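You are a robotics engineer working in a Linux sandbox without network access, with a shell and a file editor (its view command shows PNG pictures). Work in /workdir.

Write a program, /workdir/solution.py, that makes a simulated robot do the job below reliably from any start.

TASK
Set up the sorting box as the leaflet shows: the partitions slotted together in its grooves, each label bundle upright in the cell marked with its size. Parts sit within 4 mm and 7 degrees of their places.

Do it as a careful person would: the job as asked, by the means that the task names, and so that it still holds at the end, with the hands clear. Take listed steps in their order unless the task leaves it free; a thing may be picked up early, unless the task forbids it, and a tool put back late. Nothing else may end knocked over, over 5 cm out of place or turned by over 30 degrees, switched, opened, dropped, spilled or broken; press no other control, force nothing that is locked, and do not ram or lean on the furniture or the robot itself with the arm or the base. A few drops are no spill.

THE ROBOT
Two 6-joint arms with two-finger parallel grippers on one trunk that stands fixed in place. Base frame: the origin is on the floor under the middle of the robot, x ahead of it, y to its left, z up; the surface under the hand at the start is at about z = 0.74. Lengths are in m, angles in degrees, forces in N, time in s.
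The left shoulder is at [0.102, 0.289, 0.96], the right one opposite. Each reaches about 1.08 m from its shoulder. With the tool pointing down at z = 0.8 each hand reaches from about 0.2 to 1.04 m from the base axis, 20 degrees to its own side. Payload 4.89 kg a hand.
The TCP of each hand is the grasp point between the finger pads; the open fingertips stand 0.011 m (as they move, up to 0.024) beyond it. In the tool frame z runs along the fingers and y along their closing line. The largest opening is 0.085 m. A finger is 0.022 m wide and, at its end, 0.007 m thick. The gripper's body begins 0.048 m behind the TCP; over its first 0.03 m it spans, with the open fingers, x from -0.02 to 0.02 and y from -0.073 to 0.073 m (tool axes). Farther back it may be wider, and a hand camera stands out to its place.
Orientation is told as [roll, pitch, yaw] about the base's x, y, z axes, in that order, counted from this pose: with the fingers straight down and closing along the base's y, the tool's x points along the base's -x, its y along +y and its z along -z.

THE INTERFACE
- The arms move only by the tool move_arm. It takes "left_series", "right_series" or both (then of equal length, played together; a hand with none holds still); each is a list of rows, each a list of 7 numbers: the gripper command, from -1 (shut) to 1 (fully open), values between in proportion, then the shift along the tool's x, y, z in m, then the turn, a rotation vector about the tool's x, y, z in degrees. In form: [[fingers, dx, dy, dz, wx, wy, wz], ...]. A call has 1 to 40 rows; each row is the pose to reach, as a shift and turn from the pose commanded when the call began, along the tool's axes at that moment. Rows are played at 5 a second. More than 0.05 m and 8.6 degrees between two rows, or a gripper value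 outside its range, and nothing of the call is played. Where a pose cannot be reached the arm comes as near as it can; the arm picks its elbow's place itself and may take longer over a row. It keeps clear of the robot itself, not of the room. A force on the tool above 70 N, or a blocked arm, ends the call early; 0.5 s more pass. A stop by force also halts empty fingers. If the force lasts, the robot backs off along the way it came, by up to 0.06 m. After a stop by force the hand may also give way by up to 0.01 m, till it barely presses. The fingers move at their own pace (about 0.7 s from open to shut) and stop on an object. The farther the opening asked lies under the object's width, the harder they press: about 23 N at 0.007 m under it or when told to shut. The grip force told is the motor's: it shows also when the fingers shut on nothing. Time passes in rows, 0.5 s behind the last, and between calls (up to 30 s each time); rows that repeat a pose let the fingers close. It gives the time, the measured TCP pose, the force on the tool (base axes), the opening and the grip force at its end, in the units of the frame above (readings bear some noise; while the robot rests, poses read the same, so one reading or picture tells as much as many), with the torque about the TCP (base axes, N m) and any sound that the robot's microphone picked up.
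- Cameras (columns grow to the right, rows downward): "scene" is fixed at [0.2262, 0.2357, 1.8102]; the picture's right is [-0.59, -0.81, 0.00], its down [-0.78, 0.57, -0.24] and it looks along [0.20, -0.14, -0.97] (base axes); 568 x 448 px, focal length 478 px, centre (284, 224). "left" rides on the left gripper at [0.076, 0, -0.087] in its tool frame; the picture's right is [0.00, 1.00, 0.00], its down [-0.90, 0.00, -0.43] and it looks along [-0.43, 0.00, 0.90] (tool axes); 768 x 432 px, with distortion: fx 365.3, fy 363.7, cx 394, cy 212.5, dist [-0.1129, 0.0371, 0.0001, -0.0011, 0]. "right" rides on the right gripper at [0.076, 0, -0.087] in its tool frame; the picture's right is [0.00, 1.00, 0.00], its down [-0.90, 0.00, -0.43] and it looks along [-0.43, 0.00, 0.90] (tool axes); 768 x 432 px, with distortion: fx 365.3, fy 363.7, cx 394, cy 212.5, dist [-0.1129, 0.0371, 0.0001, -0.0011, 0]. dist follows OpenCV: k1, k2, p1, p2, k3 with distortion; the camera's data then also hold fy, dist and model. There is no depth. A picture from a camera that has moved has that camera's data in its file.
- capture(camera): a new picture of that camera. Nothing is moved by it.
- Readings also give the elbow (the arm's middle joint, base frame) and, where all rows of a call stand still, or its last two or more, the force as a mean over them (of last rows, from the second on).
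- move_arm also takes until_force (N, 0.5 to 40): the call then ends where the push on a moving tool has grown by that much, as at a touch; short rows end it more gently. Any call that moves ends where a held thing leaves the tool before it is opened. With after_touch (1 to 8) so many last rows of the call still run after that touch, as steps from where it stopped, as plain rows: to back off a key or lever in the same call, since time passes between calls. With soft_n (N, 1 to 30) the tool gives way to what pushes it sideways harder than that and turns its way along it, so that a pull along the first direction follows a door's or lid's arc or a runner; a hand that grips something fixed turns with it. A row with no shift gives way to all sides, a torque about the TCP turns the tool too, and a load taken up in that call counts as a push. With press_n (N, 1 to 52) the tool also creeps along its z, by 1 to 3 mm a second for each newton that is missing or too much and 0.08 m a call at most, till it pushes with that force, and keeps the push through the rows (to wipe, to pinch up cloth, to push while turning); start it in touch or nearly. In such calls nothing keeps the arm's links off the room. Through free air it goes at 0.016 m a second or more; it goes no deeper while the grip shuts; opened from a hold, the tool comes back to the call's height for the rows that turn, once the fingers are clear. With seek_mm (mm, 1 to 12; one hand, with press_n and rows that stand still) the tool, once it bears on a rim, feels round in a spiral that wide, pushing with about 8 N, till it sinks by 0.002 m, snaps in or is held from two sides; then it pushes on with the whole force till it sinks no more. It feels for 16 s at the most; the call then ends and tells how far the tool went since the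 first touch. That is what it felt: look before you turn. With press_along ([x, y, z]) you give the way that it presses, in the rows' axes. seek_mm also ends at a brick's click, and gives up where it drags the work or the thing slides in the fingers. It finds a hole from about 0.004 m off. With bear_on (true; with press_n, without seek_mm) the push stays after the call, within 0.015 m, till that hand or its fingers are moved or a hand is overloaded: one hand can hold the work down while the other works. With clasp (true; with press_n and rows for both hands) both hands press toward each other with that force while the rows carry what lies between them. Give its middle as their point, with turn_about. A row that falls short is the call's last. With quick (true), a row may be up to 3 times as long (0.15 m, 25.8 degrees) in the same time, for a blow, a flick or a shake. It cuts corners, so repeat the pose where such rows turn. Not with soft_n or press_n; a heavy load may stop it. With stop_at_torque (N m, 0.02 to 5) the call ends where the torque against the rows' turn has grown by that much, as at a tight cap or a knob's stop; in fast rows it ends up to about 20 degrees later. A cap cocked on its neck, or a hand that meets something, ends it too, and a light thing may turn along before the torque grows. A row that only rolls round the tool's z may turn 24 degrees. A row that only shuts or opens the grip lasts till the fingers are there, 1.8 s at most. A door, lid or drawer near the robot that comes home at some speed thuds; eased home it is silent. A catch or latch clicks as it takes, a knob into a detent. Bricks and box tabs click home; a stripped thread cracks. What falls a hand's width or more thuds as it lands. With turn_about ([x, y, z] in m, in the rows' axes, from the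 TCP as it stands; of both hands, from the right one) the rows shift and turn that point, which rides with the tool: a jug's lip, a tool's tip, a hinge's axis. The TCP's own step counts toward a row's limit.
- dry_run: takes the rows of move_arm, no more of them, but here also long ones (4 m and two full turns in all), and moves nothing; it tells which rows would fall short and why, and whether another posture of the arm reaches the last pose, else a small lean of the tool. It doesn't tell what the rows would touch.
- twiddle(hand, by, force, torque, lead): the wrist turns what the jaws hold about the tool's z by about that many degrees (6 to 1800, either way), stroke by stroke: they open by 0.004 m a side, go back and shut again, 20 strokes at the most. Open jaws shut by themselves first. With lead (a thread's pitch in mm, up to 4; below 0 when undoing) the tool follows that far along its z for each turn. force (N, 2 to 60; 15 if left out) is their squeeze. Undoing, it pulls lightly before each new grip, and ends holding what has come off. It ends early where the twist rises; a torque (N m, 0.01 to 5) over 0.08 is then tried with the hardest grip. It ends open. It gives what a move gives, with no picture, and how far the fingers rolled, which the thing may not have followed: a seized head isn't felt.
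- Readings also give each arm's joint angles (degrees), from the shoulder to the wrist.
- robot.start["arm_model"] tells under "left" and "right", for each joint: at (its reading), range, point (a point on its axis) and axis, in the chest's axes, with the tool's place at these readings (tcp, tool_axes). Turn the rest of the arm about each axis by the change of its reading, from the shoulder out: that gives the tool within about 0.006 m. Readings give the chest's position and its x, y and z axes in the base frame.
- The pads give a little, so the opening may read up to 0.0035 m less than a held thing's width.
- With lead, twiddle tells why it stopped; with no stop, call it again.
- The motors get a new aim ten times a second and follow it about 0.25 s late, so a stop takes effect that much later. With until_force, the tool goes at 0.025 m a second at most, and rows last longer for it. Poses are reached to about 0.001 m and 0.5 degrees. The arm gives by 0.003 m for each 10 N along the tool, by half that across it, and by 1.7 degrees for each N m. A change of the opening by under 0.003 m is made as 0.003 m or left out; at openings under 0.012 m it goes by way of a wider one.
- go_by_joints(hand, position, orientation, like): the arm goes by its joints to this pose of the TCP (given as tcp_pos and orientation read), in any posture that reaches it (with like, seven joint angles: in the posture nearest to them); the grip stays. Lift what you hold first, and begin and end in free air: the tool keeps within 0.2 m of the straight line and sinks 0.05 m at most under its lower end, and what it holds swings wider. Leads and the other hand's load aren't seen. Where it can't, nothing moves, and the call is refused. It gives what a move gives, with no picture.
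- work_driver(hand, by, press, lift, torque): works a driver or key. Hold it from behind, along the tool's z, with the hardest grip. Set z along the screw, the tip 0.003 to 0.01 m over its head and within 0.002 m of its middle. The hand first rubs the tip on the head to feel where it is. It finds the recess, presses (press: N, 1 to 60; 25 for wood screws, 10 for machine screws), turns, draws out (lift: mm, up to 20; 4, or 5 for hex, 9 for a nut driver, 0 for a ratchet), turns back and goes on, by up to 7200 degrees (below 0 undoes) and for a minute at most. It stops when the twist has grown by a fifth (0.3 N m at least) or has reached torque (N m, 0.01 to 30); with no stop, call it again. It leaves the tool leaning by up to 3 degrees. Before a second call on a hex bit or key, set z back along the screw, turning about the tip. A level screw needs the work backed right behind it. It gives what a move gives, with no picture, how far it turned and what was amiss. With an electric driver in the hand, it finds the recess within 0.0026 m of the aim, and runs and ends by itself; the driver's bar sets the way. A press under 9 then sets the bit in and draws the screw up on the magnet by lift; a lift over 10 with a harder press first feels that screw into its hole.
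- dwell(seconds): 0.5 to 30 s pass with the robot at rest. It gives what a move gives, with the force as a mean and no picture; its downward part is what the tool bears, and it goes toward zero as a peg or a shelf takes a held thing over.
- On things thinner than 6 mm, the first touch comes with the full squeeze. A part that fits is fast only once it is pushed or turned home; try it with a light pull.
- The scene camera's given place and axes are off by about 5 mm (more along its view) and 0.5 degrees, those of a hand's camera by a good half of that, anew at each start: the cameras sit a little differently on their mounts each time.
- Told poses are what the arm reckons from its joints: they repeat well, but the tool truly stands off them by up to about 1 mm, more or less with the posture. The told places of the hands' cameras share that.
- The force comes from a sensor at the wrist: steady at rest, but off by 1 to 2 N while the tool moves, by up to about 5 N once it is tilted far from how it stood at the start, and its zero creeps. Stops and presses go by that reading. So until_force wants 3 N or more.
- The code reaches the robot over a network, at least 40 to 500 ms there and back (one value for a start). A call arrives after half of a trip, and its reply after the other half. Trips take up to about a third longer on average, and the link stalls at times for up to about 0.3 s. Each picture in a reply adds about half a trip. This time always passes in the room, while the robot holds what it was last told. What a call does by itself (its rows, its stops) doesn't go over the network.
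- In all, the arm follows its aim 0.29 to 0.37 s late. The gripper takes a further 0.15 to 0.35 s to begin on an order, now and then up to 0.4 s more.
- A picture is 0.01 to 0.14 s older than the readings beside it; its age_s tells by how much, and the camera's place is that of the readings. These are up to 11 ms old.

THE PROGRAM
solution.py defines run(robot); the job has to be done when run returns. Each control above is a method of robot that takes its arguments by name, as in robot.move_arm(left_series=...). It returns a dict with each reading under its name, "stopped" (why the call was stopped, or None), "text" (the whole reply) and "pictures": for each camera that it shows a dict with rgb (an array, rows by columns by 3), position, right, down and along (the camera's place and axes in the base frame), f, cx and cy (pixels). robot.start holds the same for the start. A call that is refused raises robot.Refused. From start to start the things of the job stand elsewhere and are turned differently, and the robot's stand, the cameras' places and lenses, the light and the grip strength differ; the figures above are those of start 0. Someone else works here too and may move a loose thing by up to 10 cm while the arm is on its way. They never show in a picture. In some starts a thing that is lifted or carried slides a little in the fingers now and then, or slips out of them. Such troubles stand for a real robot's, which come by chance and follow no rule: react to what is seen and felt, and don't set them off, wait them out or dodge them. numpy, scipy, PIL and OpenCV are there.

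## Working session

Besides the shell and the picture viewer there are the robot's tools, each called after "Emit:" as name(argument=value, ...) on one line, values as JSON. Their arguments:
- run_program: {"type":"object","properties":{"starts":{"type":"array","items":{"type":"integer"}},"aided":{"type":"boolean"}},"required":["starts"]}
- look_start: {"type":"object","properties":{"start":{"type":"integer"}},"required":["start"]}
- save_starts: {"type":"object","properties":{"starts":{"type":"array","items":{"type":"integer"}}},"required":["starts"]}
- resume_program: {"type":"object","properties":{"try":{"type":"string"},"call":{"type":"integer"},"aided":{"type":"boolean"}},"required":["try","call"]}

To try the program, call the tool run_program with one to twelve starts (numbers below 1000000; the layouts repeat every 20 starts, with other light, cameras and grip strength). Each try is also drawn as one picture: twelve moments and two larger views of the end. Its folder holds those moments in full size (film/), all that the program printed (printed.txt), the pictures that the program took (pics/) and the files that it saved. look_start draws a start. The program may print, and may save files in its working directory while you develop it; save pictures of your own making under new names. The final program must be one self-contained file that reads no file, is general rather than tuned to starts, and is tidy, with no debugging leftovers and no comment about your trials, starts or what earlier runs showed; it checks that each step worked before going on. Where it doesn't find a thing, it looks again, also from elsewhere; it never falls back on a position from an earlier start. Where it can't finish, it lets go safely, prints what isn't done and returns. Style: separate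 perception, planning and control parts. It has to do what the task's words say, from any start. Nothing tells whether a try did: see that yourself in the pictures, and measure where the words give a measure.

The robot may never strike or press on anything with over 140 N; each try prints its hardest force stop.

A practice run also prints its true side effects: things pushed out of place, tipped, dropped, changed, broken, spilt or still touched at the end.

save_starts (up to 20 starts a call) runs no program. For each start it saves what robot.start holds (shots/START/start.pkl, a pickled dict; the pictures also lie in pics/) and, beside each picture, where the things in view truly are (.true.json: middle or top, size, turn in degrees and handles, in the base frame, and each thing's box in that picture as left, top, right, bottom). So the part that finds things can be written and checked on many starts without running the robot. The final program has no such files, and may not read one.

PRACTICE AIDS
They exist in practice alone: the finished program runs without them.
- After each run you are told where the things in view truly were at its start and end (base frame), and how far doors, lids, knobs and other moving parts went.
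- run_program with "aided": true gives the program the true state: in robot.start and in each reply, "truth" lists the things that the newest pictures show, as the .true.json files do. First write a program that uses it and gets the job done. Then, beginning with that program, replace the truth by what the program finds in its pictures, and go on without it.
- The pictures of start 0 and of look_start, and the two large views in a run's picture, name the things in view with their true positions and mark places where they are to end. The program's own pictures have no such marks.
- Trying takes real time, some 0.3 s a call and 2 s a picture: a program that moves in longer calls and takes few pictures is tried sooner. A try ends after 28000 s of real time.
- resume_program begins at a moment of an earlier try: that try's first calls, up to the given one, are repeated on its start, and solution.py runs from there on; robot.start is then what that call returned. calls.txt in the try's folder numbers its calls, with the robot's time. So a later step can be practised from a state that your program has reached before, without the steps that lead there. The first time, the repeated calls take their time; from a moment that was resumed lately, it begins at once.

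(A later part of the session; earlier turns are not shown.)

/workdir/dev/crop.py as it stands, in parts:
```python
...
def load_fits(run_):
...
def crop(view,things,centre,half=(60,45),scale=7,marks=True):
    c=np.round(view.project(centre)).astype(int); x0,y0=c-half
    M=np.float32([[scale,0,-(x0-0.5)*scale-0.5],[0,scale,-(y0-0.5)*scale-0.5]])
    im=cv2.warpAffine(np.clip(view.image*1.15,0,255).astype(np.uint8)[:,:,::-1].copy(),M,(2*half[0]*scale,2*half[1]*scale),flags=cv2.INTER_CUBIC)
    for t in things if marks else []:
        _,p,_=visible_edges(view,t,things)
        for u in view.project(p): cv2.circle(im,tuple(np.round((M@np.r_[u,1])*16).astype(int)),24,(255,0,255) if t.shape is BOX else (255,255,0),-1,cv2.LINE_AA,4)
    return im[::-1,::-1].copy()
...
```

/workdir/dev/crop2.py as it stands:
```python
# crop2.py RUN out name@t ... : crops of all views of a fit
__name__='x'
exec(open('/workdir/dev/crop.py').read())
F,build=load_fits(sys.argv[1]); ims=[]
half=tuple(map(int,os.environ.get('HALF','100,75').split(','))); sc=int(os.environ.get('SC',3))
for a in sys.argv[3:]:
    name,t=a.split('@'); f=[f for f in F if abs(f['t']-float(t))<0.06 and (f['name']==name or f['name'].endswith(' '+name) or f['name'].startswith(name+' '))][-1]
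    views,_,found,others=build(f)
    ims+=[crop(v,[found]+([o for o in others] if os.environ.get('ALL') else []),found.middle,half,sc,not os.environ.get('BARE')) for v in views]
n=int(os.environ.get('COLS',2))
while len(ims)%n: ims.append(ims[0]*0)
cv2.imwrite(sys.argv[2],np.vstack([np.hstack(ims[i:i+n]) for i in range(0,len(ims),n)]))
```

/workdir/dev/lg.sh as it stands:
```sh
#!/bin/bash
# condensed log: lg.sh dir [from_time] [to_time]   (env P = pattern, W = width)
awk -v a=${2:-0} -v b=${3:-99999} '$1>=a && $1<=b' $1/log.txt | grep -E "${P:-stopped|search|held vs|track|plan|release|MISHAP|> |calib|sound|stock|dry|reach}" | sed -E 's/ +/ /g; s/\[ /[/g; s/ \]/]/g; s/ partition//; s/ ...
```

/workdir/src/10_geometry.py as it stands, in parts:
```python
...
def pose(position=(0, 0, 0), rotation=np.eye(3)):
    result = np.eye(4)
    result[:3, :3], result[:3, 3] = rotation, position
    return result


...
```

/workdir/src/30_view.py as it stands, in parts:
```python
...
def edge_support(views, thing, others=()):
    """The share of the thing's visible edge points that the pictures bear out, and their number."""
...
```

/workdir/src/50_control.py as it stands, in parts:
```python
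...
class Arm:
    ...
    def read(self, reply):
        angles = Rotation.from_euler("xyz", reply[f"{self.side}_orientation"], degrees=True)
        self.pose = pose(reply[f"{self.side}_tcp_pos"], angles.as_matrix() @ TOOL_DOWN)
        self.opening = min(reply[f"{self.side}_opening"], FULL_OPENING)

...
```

```bash
cd /workdir; grep -nE "SABOT|MISHAP|install" runs/016_start48/log.txt | cut -c1-60 | head -24;  P='follow right|track right|held vs|release|stopped|SABOT|> |plan' W=150 dev/lg.sh runs/016_start48 380 620 | sed -E 's/ off \[[^]]*\] \[[^]]*\]//' | head -50; echo; P='follow right cross' dev/lg.sh runs/016_start48 620 3000 | head -30
```

```text
41:  70.7 > install long partition
60: 106.7      #41 l rows 15 at [428.2 -42.9 865.2] off [ 0.
61: 106.7 MISHAP the long partition has slipped out of the f
180: 281.7 > install left cross partition
198: 316.1      #131 l rows 16 at [425.6  53.1 888.7] off [-
199: 316.1 MISHAP the left cross partition has slipped out o
287: 461.6 > install right cross partition
308: 506.6      #211 l rows 16 at [422.1 -71.1 868.3] off [ 
309: 506.6 MISHAP the right cross partition has slipped out 
321: 528.0 > install bundle S
337: 553.8      #233 l rows 18 at [ 429.1 -123.6  888.9] off
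338: 553.8 MISHAP the bundle S has slipped out of the finger
399: 646.8 > install bundle M
417: 681.4      #290 l rows 15 at [446.5 -46.8 885.3] off [0
418: 681.4 MISHAP the bundle M has slipped out of the finger
529: 870.9 > install bundle L
573: 933.9 > install bundle XL
617: 996.6 > install bundle XXL
651:1050.6 MISHAP the bundle XXL does not sit in the fingers
707:1125.3 MISHAP the bundle XXL does not sit in the fingers
779:1237.0 MISHAP the bundle XXL does not sit in the fingers
828:1307.4 MISHAP the bundle XXL does not sit in the fingers
900:1418.7 MISHAP the bundle XXL does not sit in the fingers
949:1486.6 MISHAP the bundle XXL does not sit in the fingers
 390.9 > hand_over
 422.5 > insert
 440.6 held vs seat True [0.1 0.9 48.2] [0. 6. 0.] dbg19
 445.2 held vs seat True [0.2 -0. 33.4] [-0. 7.3 0.] dbg20
 448.9 held vs seat True [-0.2 -0.1 26.6] [-0.2 0.5 0.2] dbg21
 448.9 release height 1.0
 461.6 > install right cross
 461.6 > look_at right cross
 477.0 follow right cross q1.03 [0. -0.6 -0.2] [-0.5 0. -0.1]
 477.0 track right cross True seated False [-74.9 188.8 -11.4] [-0.2 -0.3 90.] dbg23
 477.0 plan left right cross ('grasp', '[0. 0. 59.4] [180. 0. 0.]', 3, 23, 'cost 0.1', False)
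 477.0 > pick left right cross
 490.6 > insert
 506.6 #211 l rows 16 at [422.1 -71.1 868.3] op 0.0 F [-0.3 0.9 0.5] j7 42 SABOTAGE drop
 506.6 > recover
 511.4 > look_at right cross
 528.0 follow right cross q0.81 [-0.8 0.1 -0.8] [-0.2 4.8 -0.7]
 528.0 track right cross True seated True [-0.8 0.1 -0.8] [-0.2 4.8 -0.7] dbg24
 528.0 > install S
 528.0 > look_at S
 535.3 plan left S ('grasp', '[0. 0. 34.7] [180. -0. 0.]', 30, 50, 'cost 0.0', False)
 535.3 > pick left S
 548.7 > insert
 553.8 #233 l rows 18 at [429.1 -123.6 888.9] op 0.0 F [0.4 0.4 0.2] j7 33 SABOTAGE drop
 553.8 > recover
 556.2 > look_at S
 584.8 > look_at S
 596.2 plan left S ('grasp', '[7. 0. 33.4] [127.3 -127.3 0.]', 42, 56, 'cost 7.1', False)
 596.2 > pick left S
 613.1 > insert

1094.0 follow right cross q0.70 [-3.6 -5. 4.] [-14.8 -6.5 0.1]
1168.3 follow right cross q0.70 [-3.9 3.1 7.1] [0.8 1.6 4.2]
1280.4 follow right cross q0.76 [-1.3 3.1 3.1] [0.4 -8.1 4.7]
1350.4 follow right cross q0.67 [-4.7 1.9 8.1] [-0.4 3.1 6.8]
1461.7 follow right cross q0.76 [-2.8 2.6 6.1] [-0. -1.1 5.4]
1645.3 follow right cross q0.68 [-1.8 3.6 8.8] [10.7 -2.9 -3.6]
1717.9 follow right cross q0.65 [-3.2 3.2 7.] [4.4 0.1 3.6]
1875.2 follow right cross q0.63 [2.3 9.2 5.3] [13. -1.9 1.]
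1963.3 follow right cross q0.74 [-4.5 -3.8 5.5] [-3.8 3. -0.2]
2035.3 follow right cross q0.70 [-3.7 -2.9 7.8] [-0.7 1.5 -5.6]
2145.3 follow right cross q0.71 [-3.3 0.4 11.5] [4.4 -0.1 0.4]
2212.6 follow right cross q0.77 [-0.5 0.6 10.8] [4.6 -7.3 -2.3]
2494.0 follow right cross q0.65 [2.3 4.9 2.6] [3.4 -0.9 3.3]
```

```bash
cd /workdir && HALF=110,80 SC=3 python dev/crop2.py runs/016_start48 tmp/a.png "right cross@528.0" && HALF=110,80 SC=3 COLS=2 python dev/crop2.py runs/016_start48 tmp/b.png "XXL@1050.6" && python -c "
import cv2,numpy as np
cv2.imwrite('tmp/v.png',np.vstack([cv2.imread('tmp/a.png'),cv2.imread('tmp/b.png')]))"; P='follow|held vs|release|stopped|SABOT|> |plan|MISH' W=150 dev/lg.sh runs/016_start48 996 1051 | sed -E 's/ off \[[^]]*\] \[[^]]*\]//' | head -20
```

```text
 996.6 follow box q0.82 [0.2 -0.1 -0.] [-0. 0. -0.]
 996.6 follow XL q0.85 [-0. -0.3 -0.1] [-0.1 -0.6 -1.5]
 996.6 > install XXL
 996.6 > look_at XXL
1016.1 follow XXL q1.04 [-0.3 0. -0.3] [0.2 -0. -0.3]
1016.1 plan left XXL ('grasp', '[0. 0. 34.7] [180. -0. 0.]', 30, 50, 'cost 0.3', False)
1016.1 > pick left XXL
1030.3 > insert
1044.4 follow box q0.76 [-0.1 -0.3 -0.] [-0. 0. 0.]
1044.4 follow XXL q0.71 [0.1 -0.3 1.] [-0. -1.2 -0.1]
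1044.4 held vs seat True [0.5 -0.2 55.1] [-0.1 -1.2 -0.3] dbg50
1050.6 follow box q0.77 [0.1 0.3 -0.] [-0. 0. 0.]
1050.6 follow XXL q0.50 [-0.8 -0.1 -0.8] [-0. 0.5 -0.]
1050.6 held vs seat False [-0.9 -0.2 27.3] [-0. 0.6 0.1] dbg51
1050.6 MISHAP the XXL does not sit in the fingers as it did
1050.6 > recover
```

View /workdir/tmp/v.png

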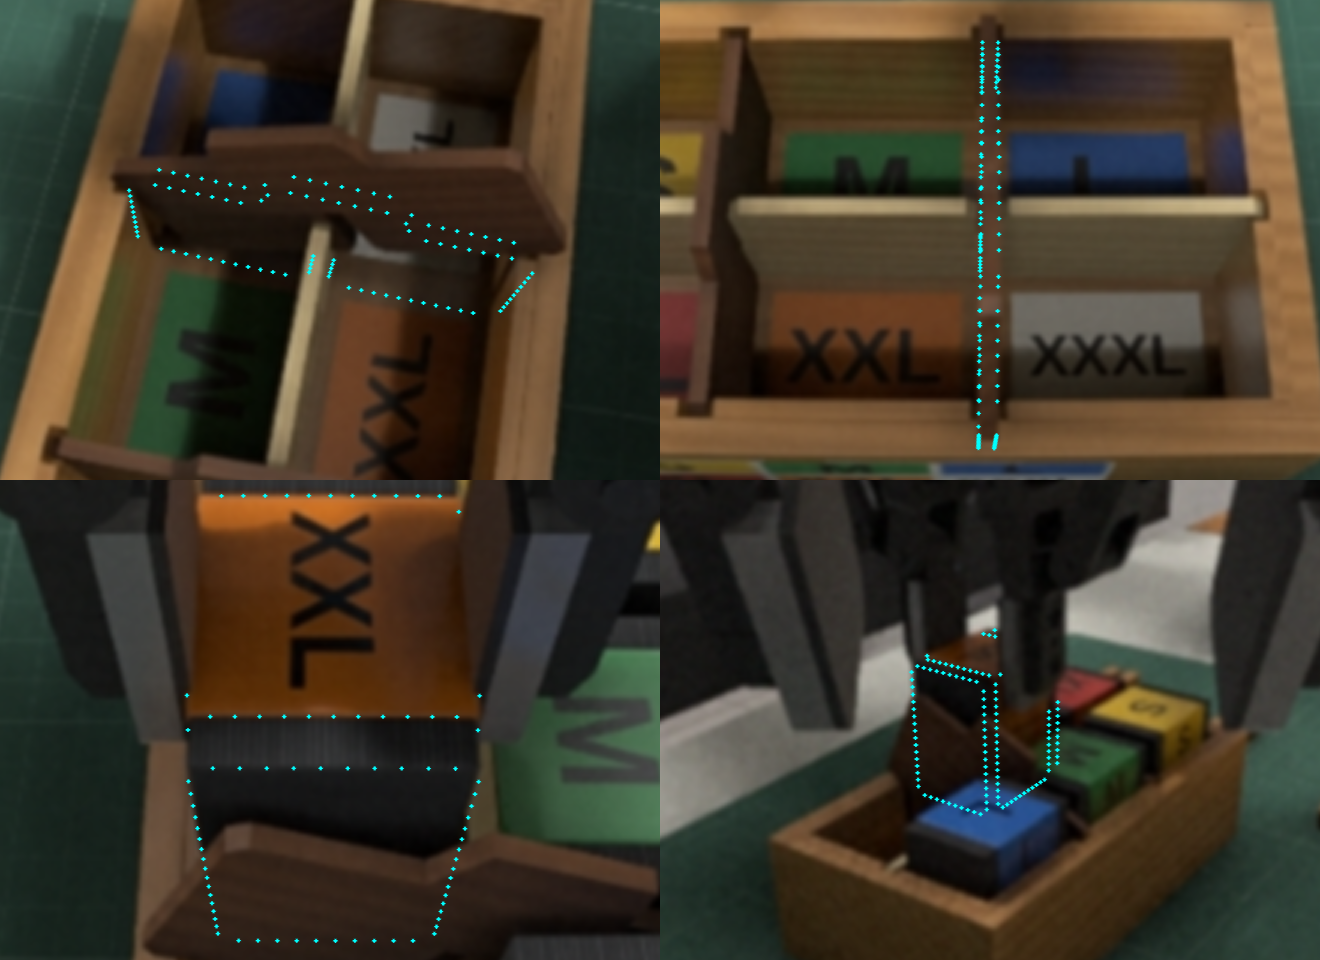

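```bash
cd /workdir && cat > dev/t10.py <<'EOF'
__name__='x'
exec(open('/workdir/dev/crop.py').read())
for run_ in sys.argv[1:]:
    F,build=load_fits(run_)
    for f in F:
        if 'partition' not in f['name'] or f['found'] is None or f['q']<0.6 or f['racked']: continue
        views,_,found,others=build(f)
        s=[edge_support([v],found,others) for v in views]
        good=[a for a,n in s if n>=25]
        if good and min(good)<0.62 and len(views)<=4: print(run_[5:],f['t'],f['kind'],f['name'][:10],'q%.2f'%f['q'],'z%.0f'%(found.pose[2,3]*1e3),' '.join('%.2f/%d'%x for x in s))
EOF
python dev/t10.py runs/016_start48 runs/016_start61 & python dev/t10.py runs/016_start44 runs/016_start54 > tmp/o2; wait; cat tmp/o2
```

```text
016_start48 528.0 follow right cros q0.81 z760 0.42/57 0.98/58
016_start48 1875.2 follow right cros q0.63 z765 0.65/20 0.48/42 0.32/31 0.70/43
016_start61 372.5 follow right cros q0.84 z990 0.51/89 0.86/83
016_start44 562.1 fallen right cros q0.72 z800 0.62/104 0.36/106 0.38/106 0.51/102
016_start44 575.2 follow right cros q0.62 z801 0.41/93 0.49/107
016_start44 594.0 fallen right cros q0.64 z802 0.28/106 0.57/98 0.34/83 0.52/96
016_start44 594.0 follow right cros q0.64 z802 0.32/103 0.46/102 0.40/93 0.52/109
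016_start44 669.1 follow right cros q0.69 z801 0.39/87 0.55/101
016_start44 688.4 fallen right cros q0.66 z794 0.31/83 0.39/98 0.52/83 0.39/83
016_start44 688.4 follow right cros q0.62 z802 0.31/97 0.41/103 0.44/91 0.44/89
016_start44 773.6 follow right cros q0.66 z800 0.41/94 0.53/93
016_start44 792.6 fallen right cros q0.65 z797 0.34/82 0.34/74 0.19/78 0.58/83
016_start44 840.8 follow right cros q0.67 z773 0.52/111 0.37/109
016_start44 876.5 fallen right cros q0.75 z799 0.51/101 0.42/108 0.59/94
016_start54 130.1 fallen long parti q0.68 z753 0.58/125 0.85/39 0.90/49 0.69/26
```

```bash
cd /workdir && P='right cross|MISH|SABOT|stopped|> hand' W=150 dev/lg.sh runs/016_start44 500 960 | sed -E 's/ off \[[^]]*\] \[[^]]*\]//' | grep -v "track right" | head -50; HALF=110,80 SC=3 COLS=2 python dev/crop2.py runs/016_start44 tmp/v.png "right cross@562.1"
```

```text
 500.2 > install right cross
 500.2 > look_at right cross
 515.0 follow right cross q0.99 [0.2 -0. -0.2] [0.4 0. 0.2]
 515.0 plan left right cross ('grasp', '[0. 0. 59.4] [180. 0. 0.]', 3, 23, 'cost 0.2', False)
 515.0 > pick left right cross
 532.6 #231 l rows 21 at [424.6 10.3 889.6] op 0.0 F [-0.5 -0.4 0.3] j7 22 SABOTAGE drop
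 532.6 MISHAP the right cross has slipped out of the fingers
 535.0 > look_at right cross
 542.4 follow right cross q0.40 [-12.2 8.1 -5.2] [-0.3 2.9 -14.3]
 562.1 search_fallen right cross q0.72 [434.3 72.6 800.5] [65.2 -81.3 93.3] dbg26
 562.1 > look_at right cross
 575.2 follow right cross q0.62 [0.8 0.1 -0.4] [1.5 0.7 0.8]
 594.0 search_fallen right cross q0.64 [443.1 43.4 802.3] [-105.8 43.4 64.1] dbg28
 594.0 follow right cross q0.64 [1.3 0.1 -0.5] [1.3 0.2 0.7]
 594.0 plan left right cross None
 606.7 plan right right cross ('grasp', '[-24.2 0. 38.] [-0. 55. 0.]', 3, 23, 'cost 4.9', False)
 606.7 > pick right right cross
 614.3 MISHAP the fingers have missed the right cross
 652.2 follow right cross q0.66 [-0.5 0.1 0.5] [-2.6 -2.8 -1.8]
 652.2 > look_at right cross
 669.1 follow right cross q0.69 [-0.4 -0.3 -1.7] [0.2 0.2 1.7]
 688.4 search_fallen right cross q0.66 [432.8 77.3 793.6] [65.6 58.7 -48.] dbg31
 688.4 follow right cross q0.62 [1.3 -0.3 0.1] [-1. 1.3 -0.5]
 688.4 plan left right cross None
 701.0 plan right right cross ('grasp', '[24.2 0. 38.] [83.1 0. -159.7]', 3, 23, 'cost 8.5', False)
 701.0 > pick right right cross
 713.2 #306 r rows 11 feel at [416.7 72.7 847.] op 23.1 F [-1.1 0.6 2.5] j7 148 STOP11 force on the tool changed by
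 717.0 MISHAP the fingers have missed the right cross
 756.7 follow right cross q0.66 [-1.5 1.1 1.] [0.8 -1.3 -0.5]
 756.7 > look_at right cross
 773.6 follow right cross q0.66 [-1.3 -1.1 0.4] [-0.8 3.7 1.4]
 792.6 search_fallen right cross q0.65 [430.9 30.4 796.9] [-94.8 55.6 53.2] dbg34
 792.6 follow right cross q0.58 [1.4 -0.1 -0.2] [-0.8 -0.3 -0.2]
 792.6 > search_for right cross
 821.5 search right cross q0.53 [650.5 60.2 752.4] [0. -0.1 69.6]
 821.5 search right cross q0.56 [661.8 62.9 766.3] [-9.5 -30.9 68.7]
 821.5 > look_at right cross
 840.8 follow right cross q0.67 [-0.7 -4. 5.7] [-10.4 -1.8 -3.5]
 859.9 search_fallen right cross q0.58 [655.9 57.4 760.] [-13.2 -7.7 63.6] dbg38
 859.9 follow right cross q0.47 [0.8 -1.1 0.8] [-1.1 3.4 1.5]
 876.5 search_fallen right cross q0.75 [434.4 73.2 799.] [70.8 55.1 -43.1] dbg40
 876.5 plan left right cross None
 888.3 plan right right cross ('grasp', '[-24.2 0. 38.] [83.1 0. 159.7]', 3, 23, 'cost 5.8', False)
 888.3 > pick right right cross
 900.2 #382 r rows 11 feel at [411.1 77.7 845.3] op 23.1 F [-1.3 -0.5 1.6] j7 -30 STOP9 force on the tool changed by
 904.0 MISHAP the fingers have missed the right cross
 941.7 follow right cross q0.79 [5. -3.1 -1.] [0.7 -4.3 16.8]
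 941.7 > look_at right cross
 959.9 follow right cross q0.87 [0.9 0.2 -0.1] [7.7 -0.5 0.9]
 959.9 plan left right cross None
```

View /workdir/tmp/v.png

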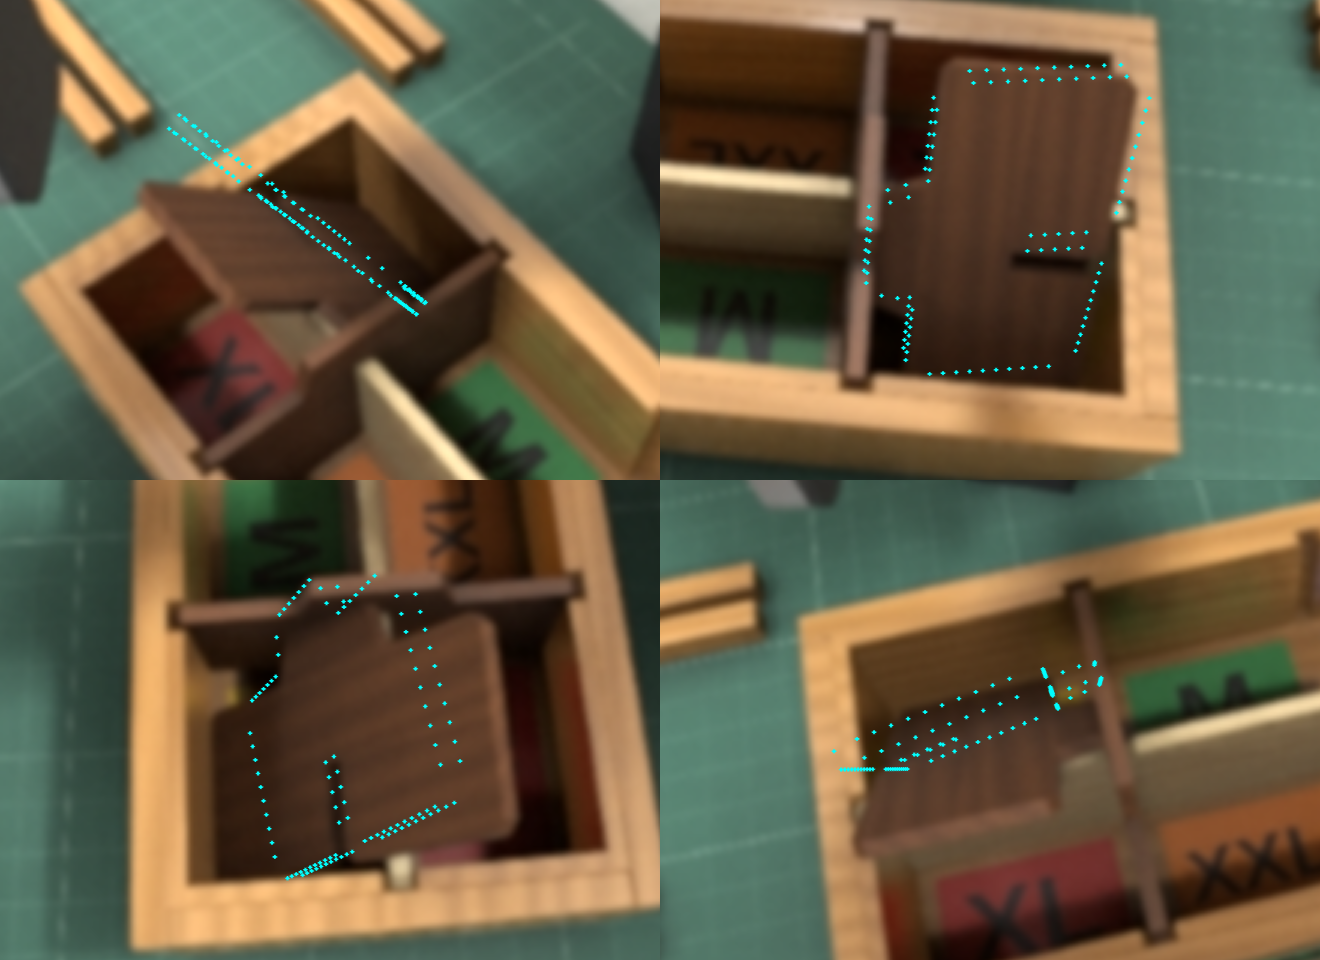

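```bash
cd /workdir && ls && wc -l src/* && cat dev/build.sh
```

```text
dev
pics
runs
shots
solution.py
src
start0
tmp
  160 src/10_geometry.py
  220 src/20_models.py
  222 src/30_view.py
  175 src/35_search.py
  168 src/38_scene.py
  265 src/40_plan.py
  139 src/50_control.py
  138 src/55_lookout.py
  250 src/60_job.py
 1737 total
#!/bin/bash
# build.sh [final | "python dict of sabotage settings"]
cd /workdir; cat src/[0-9]*.py > solution.py
if [ "$1" != final ]; then cat dev/debug.py >> solution.py; [ -n "$1" ] && echo "_SAB.update($1)" >> solution.py; fi
python -c "import ast;ast.parse(open('solution.py').read())"
```

```bash
cd /workdir && cat src/10_geometry.py src/20_models.py
```

```text
"""Sets up the label sorting box: partitions into the grooves, label bundles into their cells.

Parts of this file: geometry, models of the things, perception, planning, control, the job.
Poses are 4 x 4 matrices, lengths are in metres and angles in degrees unless said otherwise.
"""
import collections
import contextlib
import functools
import itertools

import cv2
import numpy as np
from scipy.spatial.transform import Rotation

MM = 1e-3
X, Y, Z = np.eye(3)
TOOL_DOWN = np.diag([-1.0, 1.0, -1.0])


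# ======================================================================================
# Geometry
# ======================================================================================

def turn(axis, degrees):
    return Rotation.from_rotvec(np.multiply(axis, degrees), degrees=True).as_matrix()


def pose(position=(0, 0, 0), rotation=np.eye(3)):
    result = np.eye(4)
    result[:3, :3], result[:3, 3] = rotation, position
    return result


def inverse(p):
    return pose(-p[:3, :3].T @ p[:3, 3], p[:3, :3].T)


def apply(p, points):
    return np.asarray(points) @ p[:3, :3].T + p[:3, 3]


def shifted(p, shift):
    """The pose moved along the base axes."""
    return pose(p[:3, 3] + shift, p[:3, :3])


def raised(p, height):
    return shifted(p, Z * height)


def backed(tool, distance):
    """The tool pose drawn back along the fingers."""
    return tool @ pose(-Z * distance)


def half_turned(p):
    return p @ pose(rotation=turn(Z, 180))


def to_twist(p):
    """Shift and rotation vector (radians) of a pose."""
    return np.r_[p[:3, 3], Rotation.from_matrix(p[:3, :3]).as_rotvec()]


def from_twist(twist):
    return pose(twist[:3], Rotation.from_rotvec(twist[3:]).as_matrix())


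def gap(a, b):
    """Distance and angle between two poses."""
    twist = to_twist(inverse(a) @ b)
    return np.linalg.norm(twist[:3]), np.degrees(np.linalg.norm(twist[3:]))


def unit(vectors):
    return vectors / (np.linalg.norm(vectors, axis=-1, keepdims=True) + 1e-12)


def angle_between(a, b):
    return np.degrees(np.arccos(np.clip(unit(a) @ unit(b), -1, 1)))


def heading(vector):
    return np.degrees(np.arctan2(vector[1], vector[0]))


def wrapped(degrees):
    return (degrees + 180) % 360 - 180


def tool_rotation(yaw, pitch=0):
    return turn(Z, yaw) @ turn(Y, pitch) @ TOOL_DOWN


def lean_and_yaw(tool):
    """A tool pose's lean from straight down, as a rotation vector, and its yaw before leaning."""
    lean = unit(np.cross(-Z, tool[:3, 2])) * angle_between(-Z, tool[:3, 2])
    return lean, heading(turn(lean, 1).T @ -tool[:3, 0])


def spread(millimetres, degrees):
    """Standard deviations of a twist."""
    return np.r_[np.broadcast_to(millimetres, 3) * MM, np.radians(np.broadcast_to(degrees, 3))]


def square(centre, half):
    """An area as its low and its high x and y."""
    return np.array([np.subtract(centre[:2], half), np.add(centre[:2], half)])


def grid(area, step):
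    """Places (x, y) all over an area, in rows and columns."""
    return np.stack(np.meshgrid(*(np.arange(low, high, step) for low, high in zip(*area)), indexing="ij"), -1)


def block(xs, ys, zs):
    """A cuboid as its low and its high corner, from its spans in millimetres."""
    return np.sort(np.array([xs, ys, zs], float).T, axis=0) * MM


def corners(cuboid):
    return np.array(list(itertools.product(*cuboid.T)))


def first_hit(frame, blocks, eye, targets, grow=0.0):
    """How far along the way from the eye to each target a block is met (1 is the target)."""
    local = inverse(frame)
    start = apply(local, eye)
    way = apply(local, targets) - start
    way[np.abs(way) < 1e-9] = 1e-9
    nearest = np.full(way.shape[:-1], np.inf)
    for low, high in blocks:
        a, b = (low - grow - start) / way, (high + grow - start) / way
        enter, leave = np.minimum(a, b).max(-1), np.maximum(a, b).min(-1)
        nearest = np.where((enter < leave) & (enter > 0), np.minimum(nearest, enter), nearest)
    return nearest


def distance_to(frame, blocks, points):
    """Signed distance of each point from the nearest block."""
    local = apply(inverse(frame), points)
    nearest = np.full(local.shape[:-1], np.inf)
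    for low, high in blocks:
        outside = np.maximum(low - local, local - high)
        signed = np.linalg.norm(np.maximum(outside, 0), axis=-1) + np.minimum(outside.max(-1), 0)
        nearest = np.minimum(nearest, signed)
    return nearest


def skin(blocks, step):
    """Points on the faces of the blocks, at most a step apart."""
    points = []
    for low, high in blocks:
        counts = np.ceil((high - low) / step).astype(int) + 1
        index = np.indices(counts).reshape(3, -1).T
        on_face = ((index == 0) | (index == counts - 1)).any(1)
        points.append(low + (high - low) * index[on_face] / (counts - 1))
    return np.vstack(points)


# ======================================================================================
# Models of the things (given in millimetres)
# ======================================================================================

SIZES = {"S": "yellow", "M": "green", "L": "blue", "XL": "red", "XXL": "orange", "XXXL": "white"}
CELLS = dict(zip(SIZES, [(x, y) for y in (18, -18) for x in (-48, 0, 48)]))
# Ranges of hue (degrees), saturation and brightness under white light.
COLOUR_RANGES = {
    "yellow": ((41, 53), (0.48, 1), (30, 999)), "green": ((124, 142), (0.34, 1), (22, 999)),
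    "blue": ((207, 227), (0.42, 1), (25, 999)), "red": ((-7, 12), (0.42, 1), (25, 999)),
    "orange": ((22, 32), (0.64, 1), (35, 999)), "white": ((-999, 999), (0, 0.15), (80, 999)),
    "black": ((-999, 999), (0, 0.16), (0, 62)), "wood": ((19, 38), (0.27, 0.62), (45, 999)),
    "pale wood": ((34, 46), (0.17, 0.48), (55, 999)), "dark wood": ((15, 27), (0.24, 0.66), (25, 125)),
    "mat": ((151, 169), (0.2, 0.42), (20, 999)), "table": ((-999, 999), (0, 0.17), (68, 999))}
COLOURS = list(COLOUR_RANGES)
# Width and strokes of the printed letters, for a height of 1.
LETTERS = {
    "S": (0.97, [[(0.77, 0.75), (0.67, 0.89), (0.48, 0.93), (0.28, 0.89), (0.19, 0.74), (0.29, 0.6),
                  (0.68, 0.45), (0.81, 0.29), (0.71, 0.12), (0.48, 0.07), (0.25, 0.11), (0.14, 0.26)]]),
    "M": (1.21, [[(0.19, 0.05), (0.2, 0.92), (0.3, 0.92), (0.6, 0.08), (0.91, 0.92), (1.01, 0.92), (1.02, 0.05)]]),
    "L": (0.89, [[(0.2, 0.95), (0.2, 0.08), (0.78, 0.08)]]),
    "X": (0.97, [[(0.14, 0.05), (0.8, 0.95)], [(0.17, 0.95), (0.83, 0.05)]])}
FLOOR, RIM = 12 * MM, 46 * MM
CROSS_GROOVES = (-24 * MM, 24 * MM)
BUNDLE_HALF = np.array([21, 15, 24]) * MM
PLATE, PLATE_HEIGHT, TAB_HEIGHT = 3 * MM, 34 * MM, 9 * MM
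TABLE_HEIGHT, BOARD_THICKNESS, RAIL_HEIGHT = 0.74, 9 * MM, 8 * MM


class Shape:
    """What a thing is made of: solid blocks, visible edges and coloured patches.

    rests are the rotations in which it can lie on a level surface; with only one, it never tips.
    """

    def __init__(self, blocks, lines, patches, rests, prints=()):
        self.blocks, self.lines, self.patches, self.rests, self.prints = blocks, lines, patches, rests, prints
        self.play = spread(5, (10, 10, 8)) if len(rests) > 1 else spread((5, 5, 0.5), (0.1, 0.1, 8))
        self.corners = np.vstack([corners(b) for b in blocks])
        self.middle = (self.corners.min(0) + self.corners.max(0)) / 2
        self.skin = skin(blocks, 5 * MM)
        points, tangents, owners = [], [], []
        for number, (a, b) in enumerate(np.array(lines, float) * MM):
            count = max(1, int(np.linalg.norm(b - a) / (2.5 * MM)) - 1)
            points += [a + (b - a) * (k + 1) / (count + 1) for k in range(count)]
            tangents += [unit(b - a)] * count
            owners += [number] * count
        self.edge_points, self.edge_tangents = np.array(points), np.array(tangents)
        self.edge_lines = np.array(owners)
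        self.spots = np.vstack([spots for spots, _, _ in patches])
        self.spot_normals = np.vstack([[normal] * len(spots) for spots, normal, _ in patches])
        self.spot_colours = np.hstack([[COLOURS.index(colour)] * len(spots)
                                       for spots, _, colour in patches])
        self.main_colours = np.flatnonzero(np.bincount(self.spot_colours) > len(self.spots) / 4)


def patch(xs, ys, zs, normal, colour):
    return np.array(list(itertools.product(xs, ys, zs)), float) * MM, normal, colour


def lettering(text, height, middle, right, up):
    """Text printed on a face: points on the face, its normal, and the ink there with a mean of 0."""
    starts = np.cumsum([0] + [LETTERS[letter][0] for letter in text])
    scale = min(height, 25 / starts[-1])
    strokes = [(np.add(stroke, (start - starts[-1] / 2, -0.5)) * scale + (14, 8)) * 8
               for letter, start in zip(text, starts) for stroke in LETTERS[letter][1]]
    canvas = cv2.polylines(np.zeros((129, 225), np.float32), [np.int32(s + 0.5) for s in strokes], False, 1,
                           int(1.6 * scale))
    ink = cv2.GaussianBlur(canvas, (0, 0), 5)[::4, 8:-8:4]
    rows, columns = np.indices(ink.shape).reshape(2, -1, 1) / 2
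    points = (middle + (columns - 13) * right + (rows - 8) * up) * MM
    return points, np.cross(right, up), unit((ink - ink.mean()).ravel())


def loop(points):
    return list(zip(points, points[1:] + points[:1]))


def rectangle(x, y, half_x, half_y, z):
    return loop([(x + a * half_x, y + b * half_y, z) for a, b in ((1, 1), (-1, 1), (-1, -1), (1, -1))])


def box_shape():
    """Origin in the middle of the underside, x along the rows from S to L."""
    blocks = [block((-79.5, 79.5), (-43.5, 43.5), (0, 12))]
    lines = rectangle(0, 0, 79.5, 43.5, 46) + rectangle(0, 0, 79.5, 43.5, 0)
    patches = []
    for s in (-1, 1):
        blocks += [block((-79.5, 79.5), (s * 34.5, s * 43.5), (0, 46)),
                   block((s * 70.5, s * 79.5), (-43.5, 43.5), (0, 46))]
        lines += [((s * 79.5, y, 0), (s * 79.5, y, 46)) for y in (-43.5, 43.5)]
        lines += [((x - 20, s * 34.5, 46), (x + 20, s * 34.5, 46)) for x in (-48, 0, 48)]
        lines += [((s * 70.5, y - 14, 46), (s * 70.5, y + 14, 46)) for y in (-18, 18)]
        patches += [patch(np.linspace(-76, 76, 14), [s * 40], [46], Z, "wood"),
                    patch([s * 76], np.linspace(-28, 28, 6), [46], Z, "wood")]
    for size, (x, y) in CELLS.items():
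        lines += rectangle(x, y, 19, 13, 12.3)
        patches += [patch([x - 15, x - 5, x + 5, x + 15], [y - 10, y + 10], [12.3], Z, SIZES[size])]
    return Shape(blocks, lines, patches, [turn(Z, 0)])


def bundle_shape(size, colour):
    """Origin in the middle, z towards the lettered top, x across the coloured band."""
    lines, patches = [], []
    for x in (-21, -15.1, 15.1, 21):
        y, z = (14.7, 23.7) if abs(x) == 21 else (15, 24)
        lines += loop([(x, y, z), (x, -y, z), (x, -y, -z), (x, y, -z)])
    for a, b in itertools.product((-1, 1), repeat=2):
        lines += [((-15, a * 15, b * 24), (15, a * 15, b * 24))]
    for s in (-1, 1):
        patches += [patch([-12, 0, 12], [-12, 12], [s * 24], s * Z, colour),
                    patch([-13, 13], [-7, 7], [s * 24], s * Z, colour),
                    patch([-18, 18], [-12, -4, 4, 12], [s * 24], s * Z, "black"),
                    patch([-12, 0, 12], [s * 15], [-21.5, -9, 9, 22], s * Y, colour),
                    patch([-18, 18], [s * 15], [-21, -10, 0, 10, 21], s * Y, "black"),
                    patch([s * 21], [-12, 0, 12], [-21, -7, 7, 21], s * X, "black")]
    rests = [turn(X, 0), turn(X, 90), turn(Y, 90)]
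    prints = [lettering(size, 13, Z * 24, X, Y)]
    prints += [lettering(size, 10.7, s * Y * 15 + Z * 15, -s * X, Z) for s in (-1, 1)]
    return Shape([block((-21, 21), (-15, 15), (-24, 24))], lines, patches, rests, prints)


def partition_shape(half_outline, blocks, colour, patches):
    """Origin in the middle of the lower edge, x along it, z up; the outline is mirrored in x."""
    outline = half_outline + [(-x, z) for x, z in reversed(half_outline)]
    lines, sides = [], []
    for s in (-1, 1):
        lines += [line for line in loop([(x, s * 1.5, z) for x, z in outline])
                  if np.linalg.norm(np.subtract(*line)) > 6]
        sides += [patch(xs, [s * 1.5], zs, s * Y, colour) for xs, zs in patches]
    tops = [patch(xs, [0], [max(zs) + 2], Z, colour) for xs, zs in patches]
    return Shape(blocks, lines, sides + tops, [turn(X, 0), turn(X, 90), turn(X, -90)])


def holder_shape(half):
    """The two rails between which a partition stands at first."""
    blocks = [block((-half, half), (s * 2, s * 9), (0, 8)) for s in (-1, 1)]
    lines = rectangle(0, 0, half, 9, 8) + rectangle(0, 0, half, 9, 0)
    tops = patch(np.linspace(3 - half, half - 3, 8), [-5.5, 5.5], [8], Z, "wood")
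    return Shape(blocks, lines, [tops], [turn(Z, 0)])


def racked_shape(plate, holder):
    """A partition together with its holder."""
    showing = [(spots[spots[:, 2] > RAIL_HEIGHT], *rest) for spots, *rest in plate.patches]
    return Shape(plate.blocks + holder.blocks, plate.lines + holder.lines, showing + holder.patches,
                 holder.rests)


BOX = box_shape()
BUNDLES = {size: bundle_shape(size, colour) for size, colour in SIZES.items()}
LONG = partition_shape(
    [(20, 34), (22, 32), (22, 17), (26, 17), (26, 32), (28, 34), (70.5, 34), (73, 31.5), (73, 2),
     (71, 0)],
    [block((-73, 73), (-1.5, 1.5), (0, 34))], "pale wood",
    [([-70, -58, -45, -32, -16, -5, 5, 16, 32, 45, 58, 70], [3, 13, 23, 32])])
CROSS = partition_shape(
    [(11, 43), (14, 34), (34.5, 34), (37, 31.5), (37, 2), (35, 0), (4, 0), (2, 2), (2, 17)],
    [block((-37, 37), (-1.5, 1.5), (0, 34)), block((-12.5, 12.5), (-1.5, 1.5), (34, 43))],
    "dark wood", [([-34, -26, -18, 18, 26, 34], [3, 13, 23, 32]), ([-8, 8], [13, 27, 41])])
HOLDERS = {LONG: holder_shape(60), CROSS: holder_shape(30.5)}
RACKED = {plate: racked_shape(plate, holder) for plate, holder in HOLDERS.items()}

FULL_OPENING = 85 * MM
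CAMERA_IN_TOOL = np.array([76, 0, -87]) * MM


def fingertip(opening):
    """How far the fingertips stand beyond the TCP; they swing forward as they close."""
    return np.sqrt(0.0575 ** 2 - (0.037 - (FULL_OPENING - opening) / 2) ** 2) - 0.033


def gripper_blocks(opening):
    """The hand in its tool frame: pads first, then links, palm, wrist and camera."""
    inner, tip = opening / 2 / MM, fingertip(opening) / MM
    blocks = [block((-11, 11), (s * inner, s * (inner + 7)), (tip - 38, tip)) for s in (-1, 1)]
    for s in (-1, 1):
        blocks += [block((-8, 8), (s * (inner + 7), s * (inner + 13)), (tip - 38, tip - 6)),
                   block((-19, 19), (s * inner, s * (inner + 16)), (tip - 48, tip - 37)),
                   block((-14, 14), (s * inner, s * (inner + 32)), (tip - 58, tip - 43)),
                   block((-19, 19), (s * 0.6 * inner, s * (52 + inner / 2)), (-92, tip - 56))]
    return blocks + [block((-20, 20), (-42, 42), (-103, -48)), block((-56, -30), (-18, 18), (-122, -85)),
                     block((-38, 38), (-38, 38), (-190, -103)), block((64, 98), (-16, 16), (-117, -84))]


class Thing:
    """A shape at a place. A part also has a seat: its pose in the finished box, in the box's axes.

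    The pose is None while it is not known. While a hand holds the part, it is where it was taken.
    """

    def __init__(self, name, shape, place=None, seat=None):
        self.name, self.shape, self.pose, self.seat = name, shape, place, seat
        self.held = False

    @property
    def is_bundle(self):
        return self.shape in BUNDLES.values()

    @property
    def middle(self):
        return apply(self.pose, self.shape.middle)

    @property
    def solid(self):
        return self.pose, self.shape.blocks

    def at(self, place):
        return Thing(self.name, self.shape, place, self.seat)


def parts_in_order():
    """The parts in the order of the leaflet."""
    parts = [Thing("long partition", LONG, seat=pose(Z * FLOOR))]
    parts += [Thing(f"{name} cross partition", CROSS, seat=pose((x, 0, FLOOR), turn(Z, 90)))
              for name, x in zip(("left", "right"), CROSS_GROOVES)]
    return parts + [Thing(f"bundle {size}", BUNDLES[size], seat=pose((x * MM, y * MM, FLOOR + BUNDLE_HALF[2])))
                    for size, (x, y) in CELLS.items()]
```

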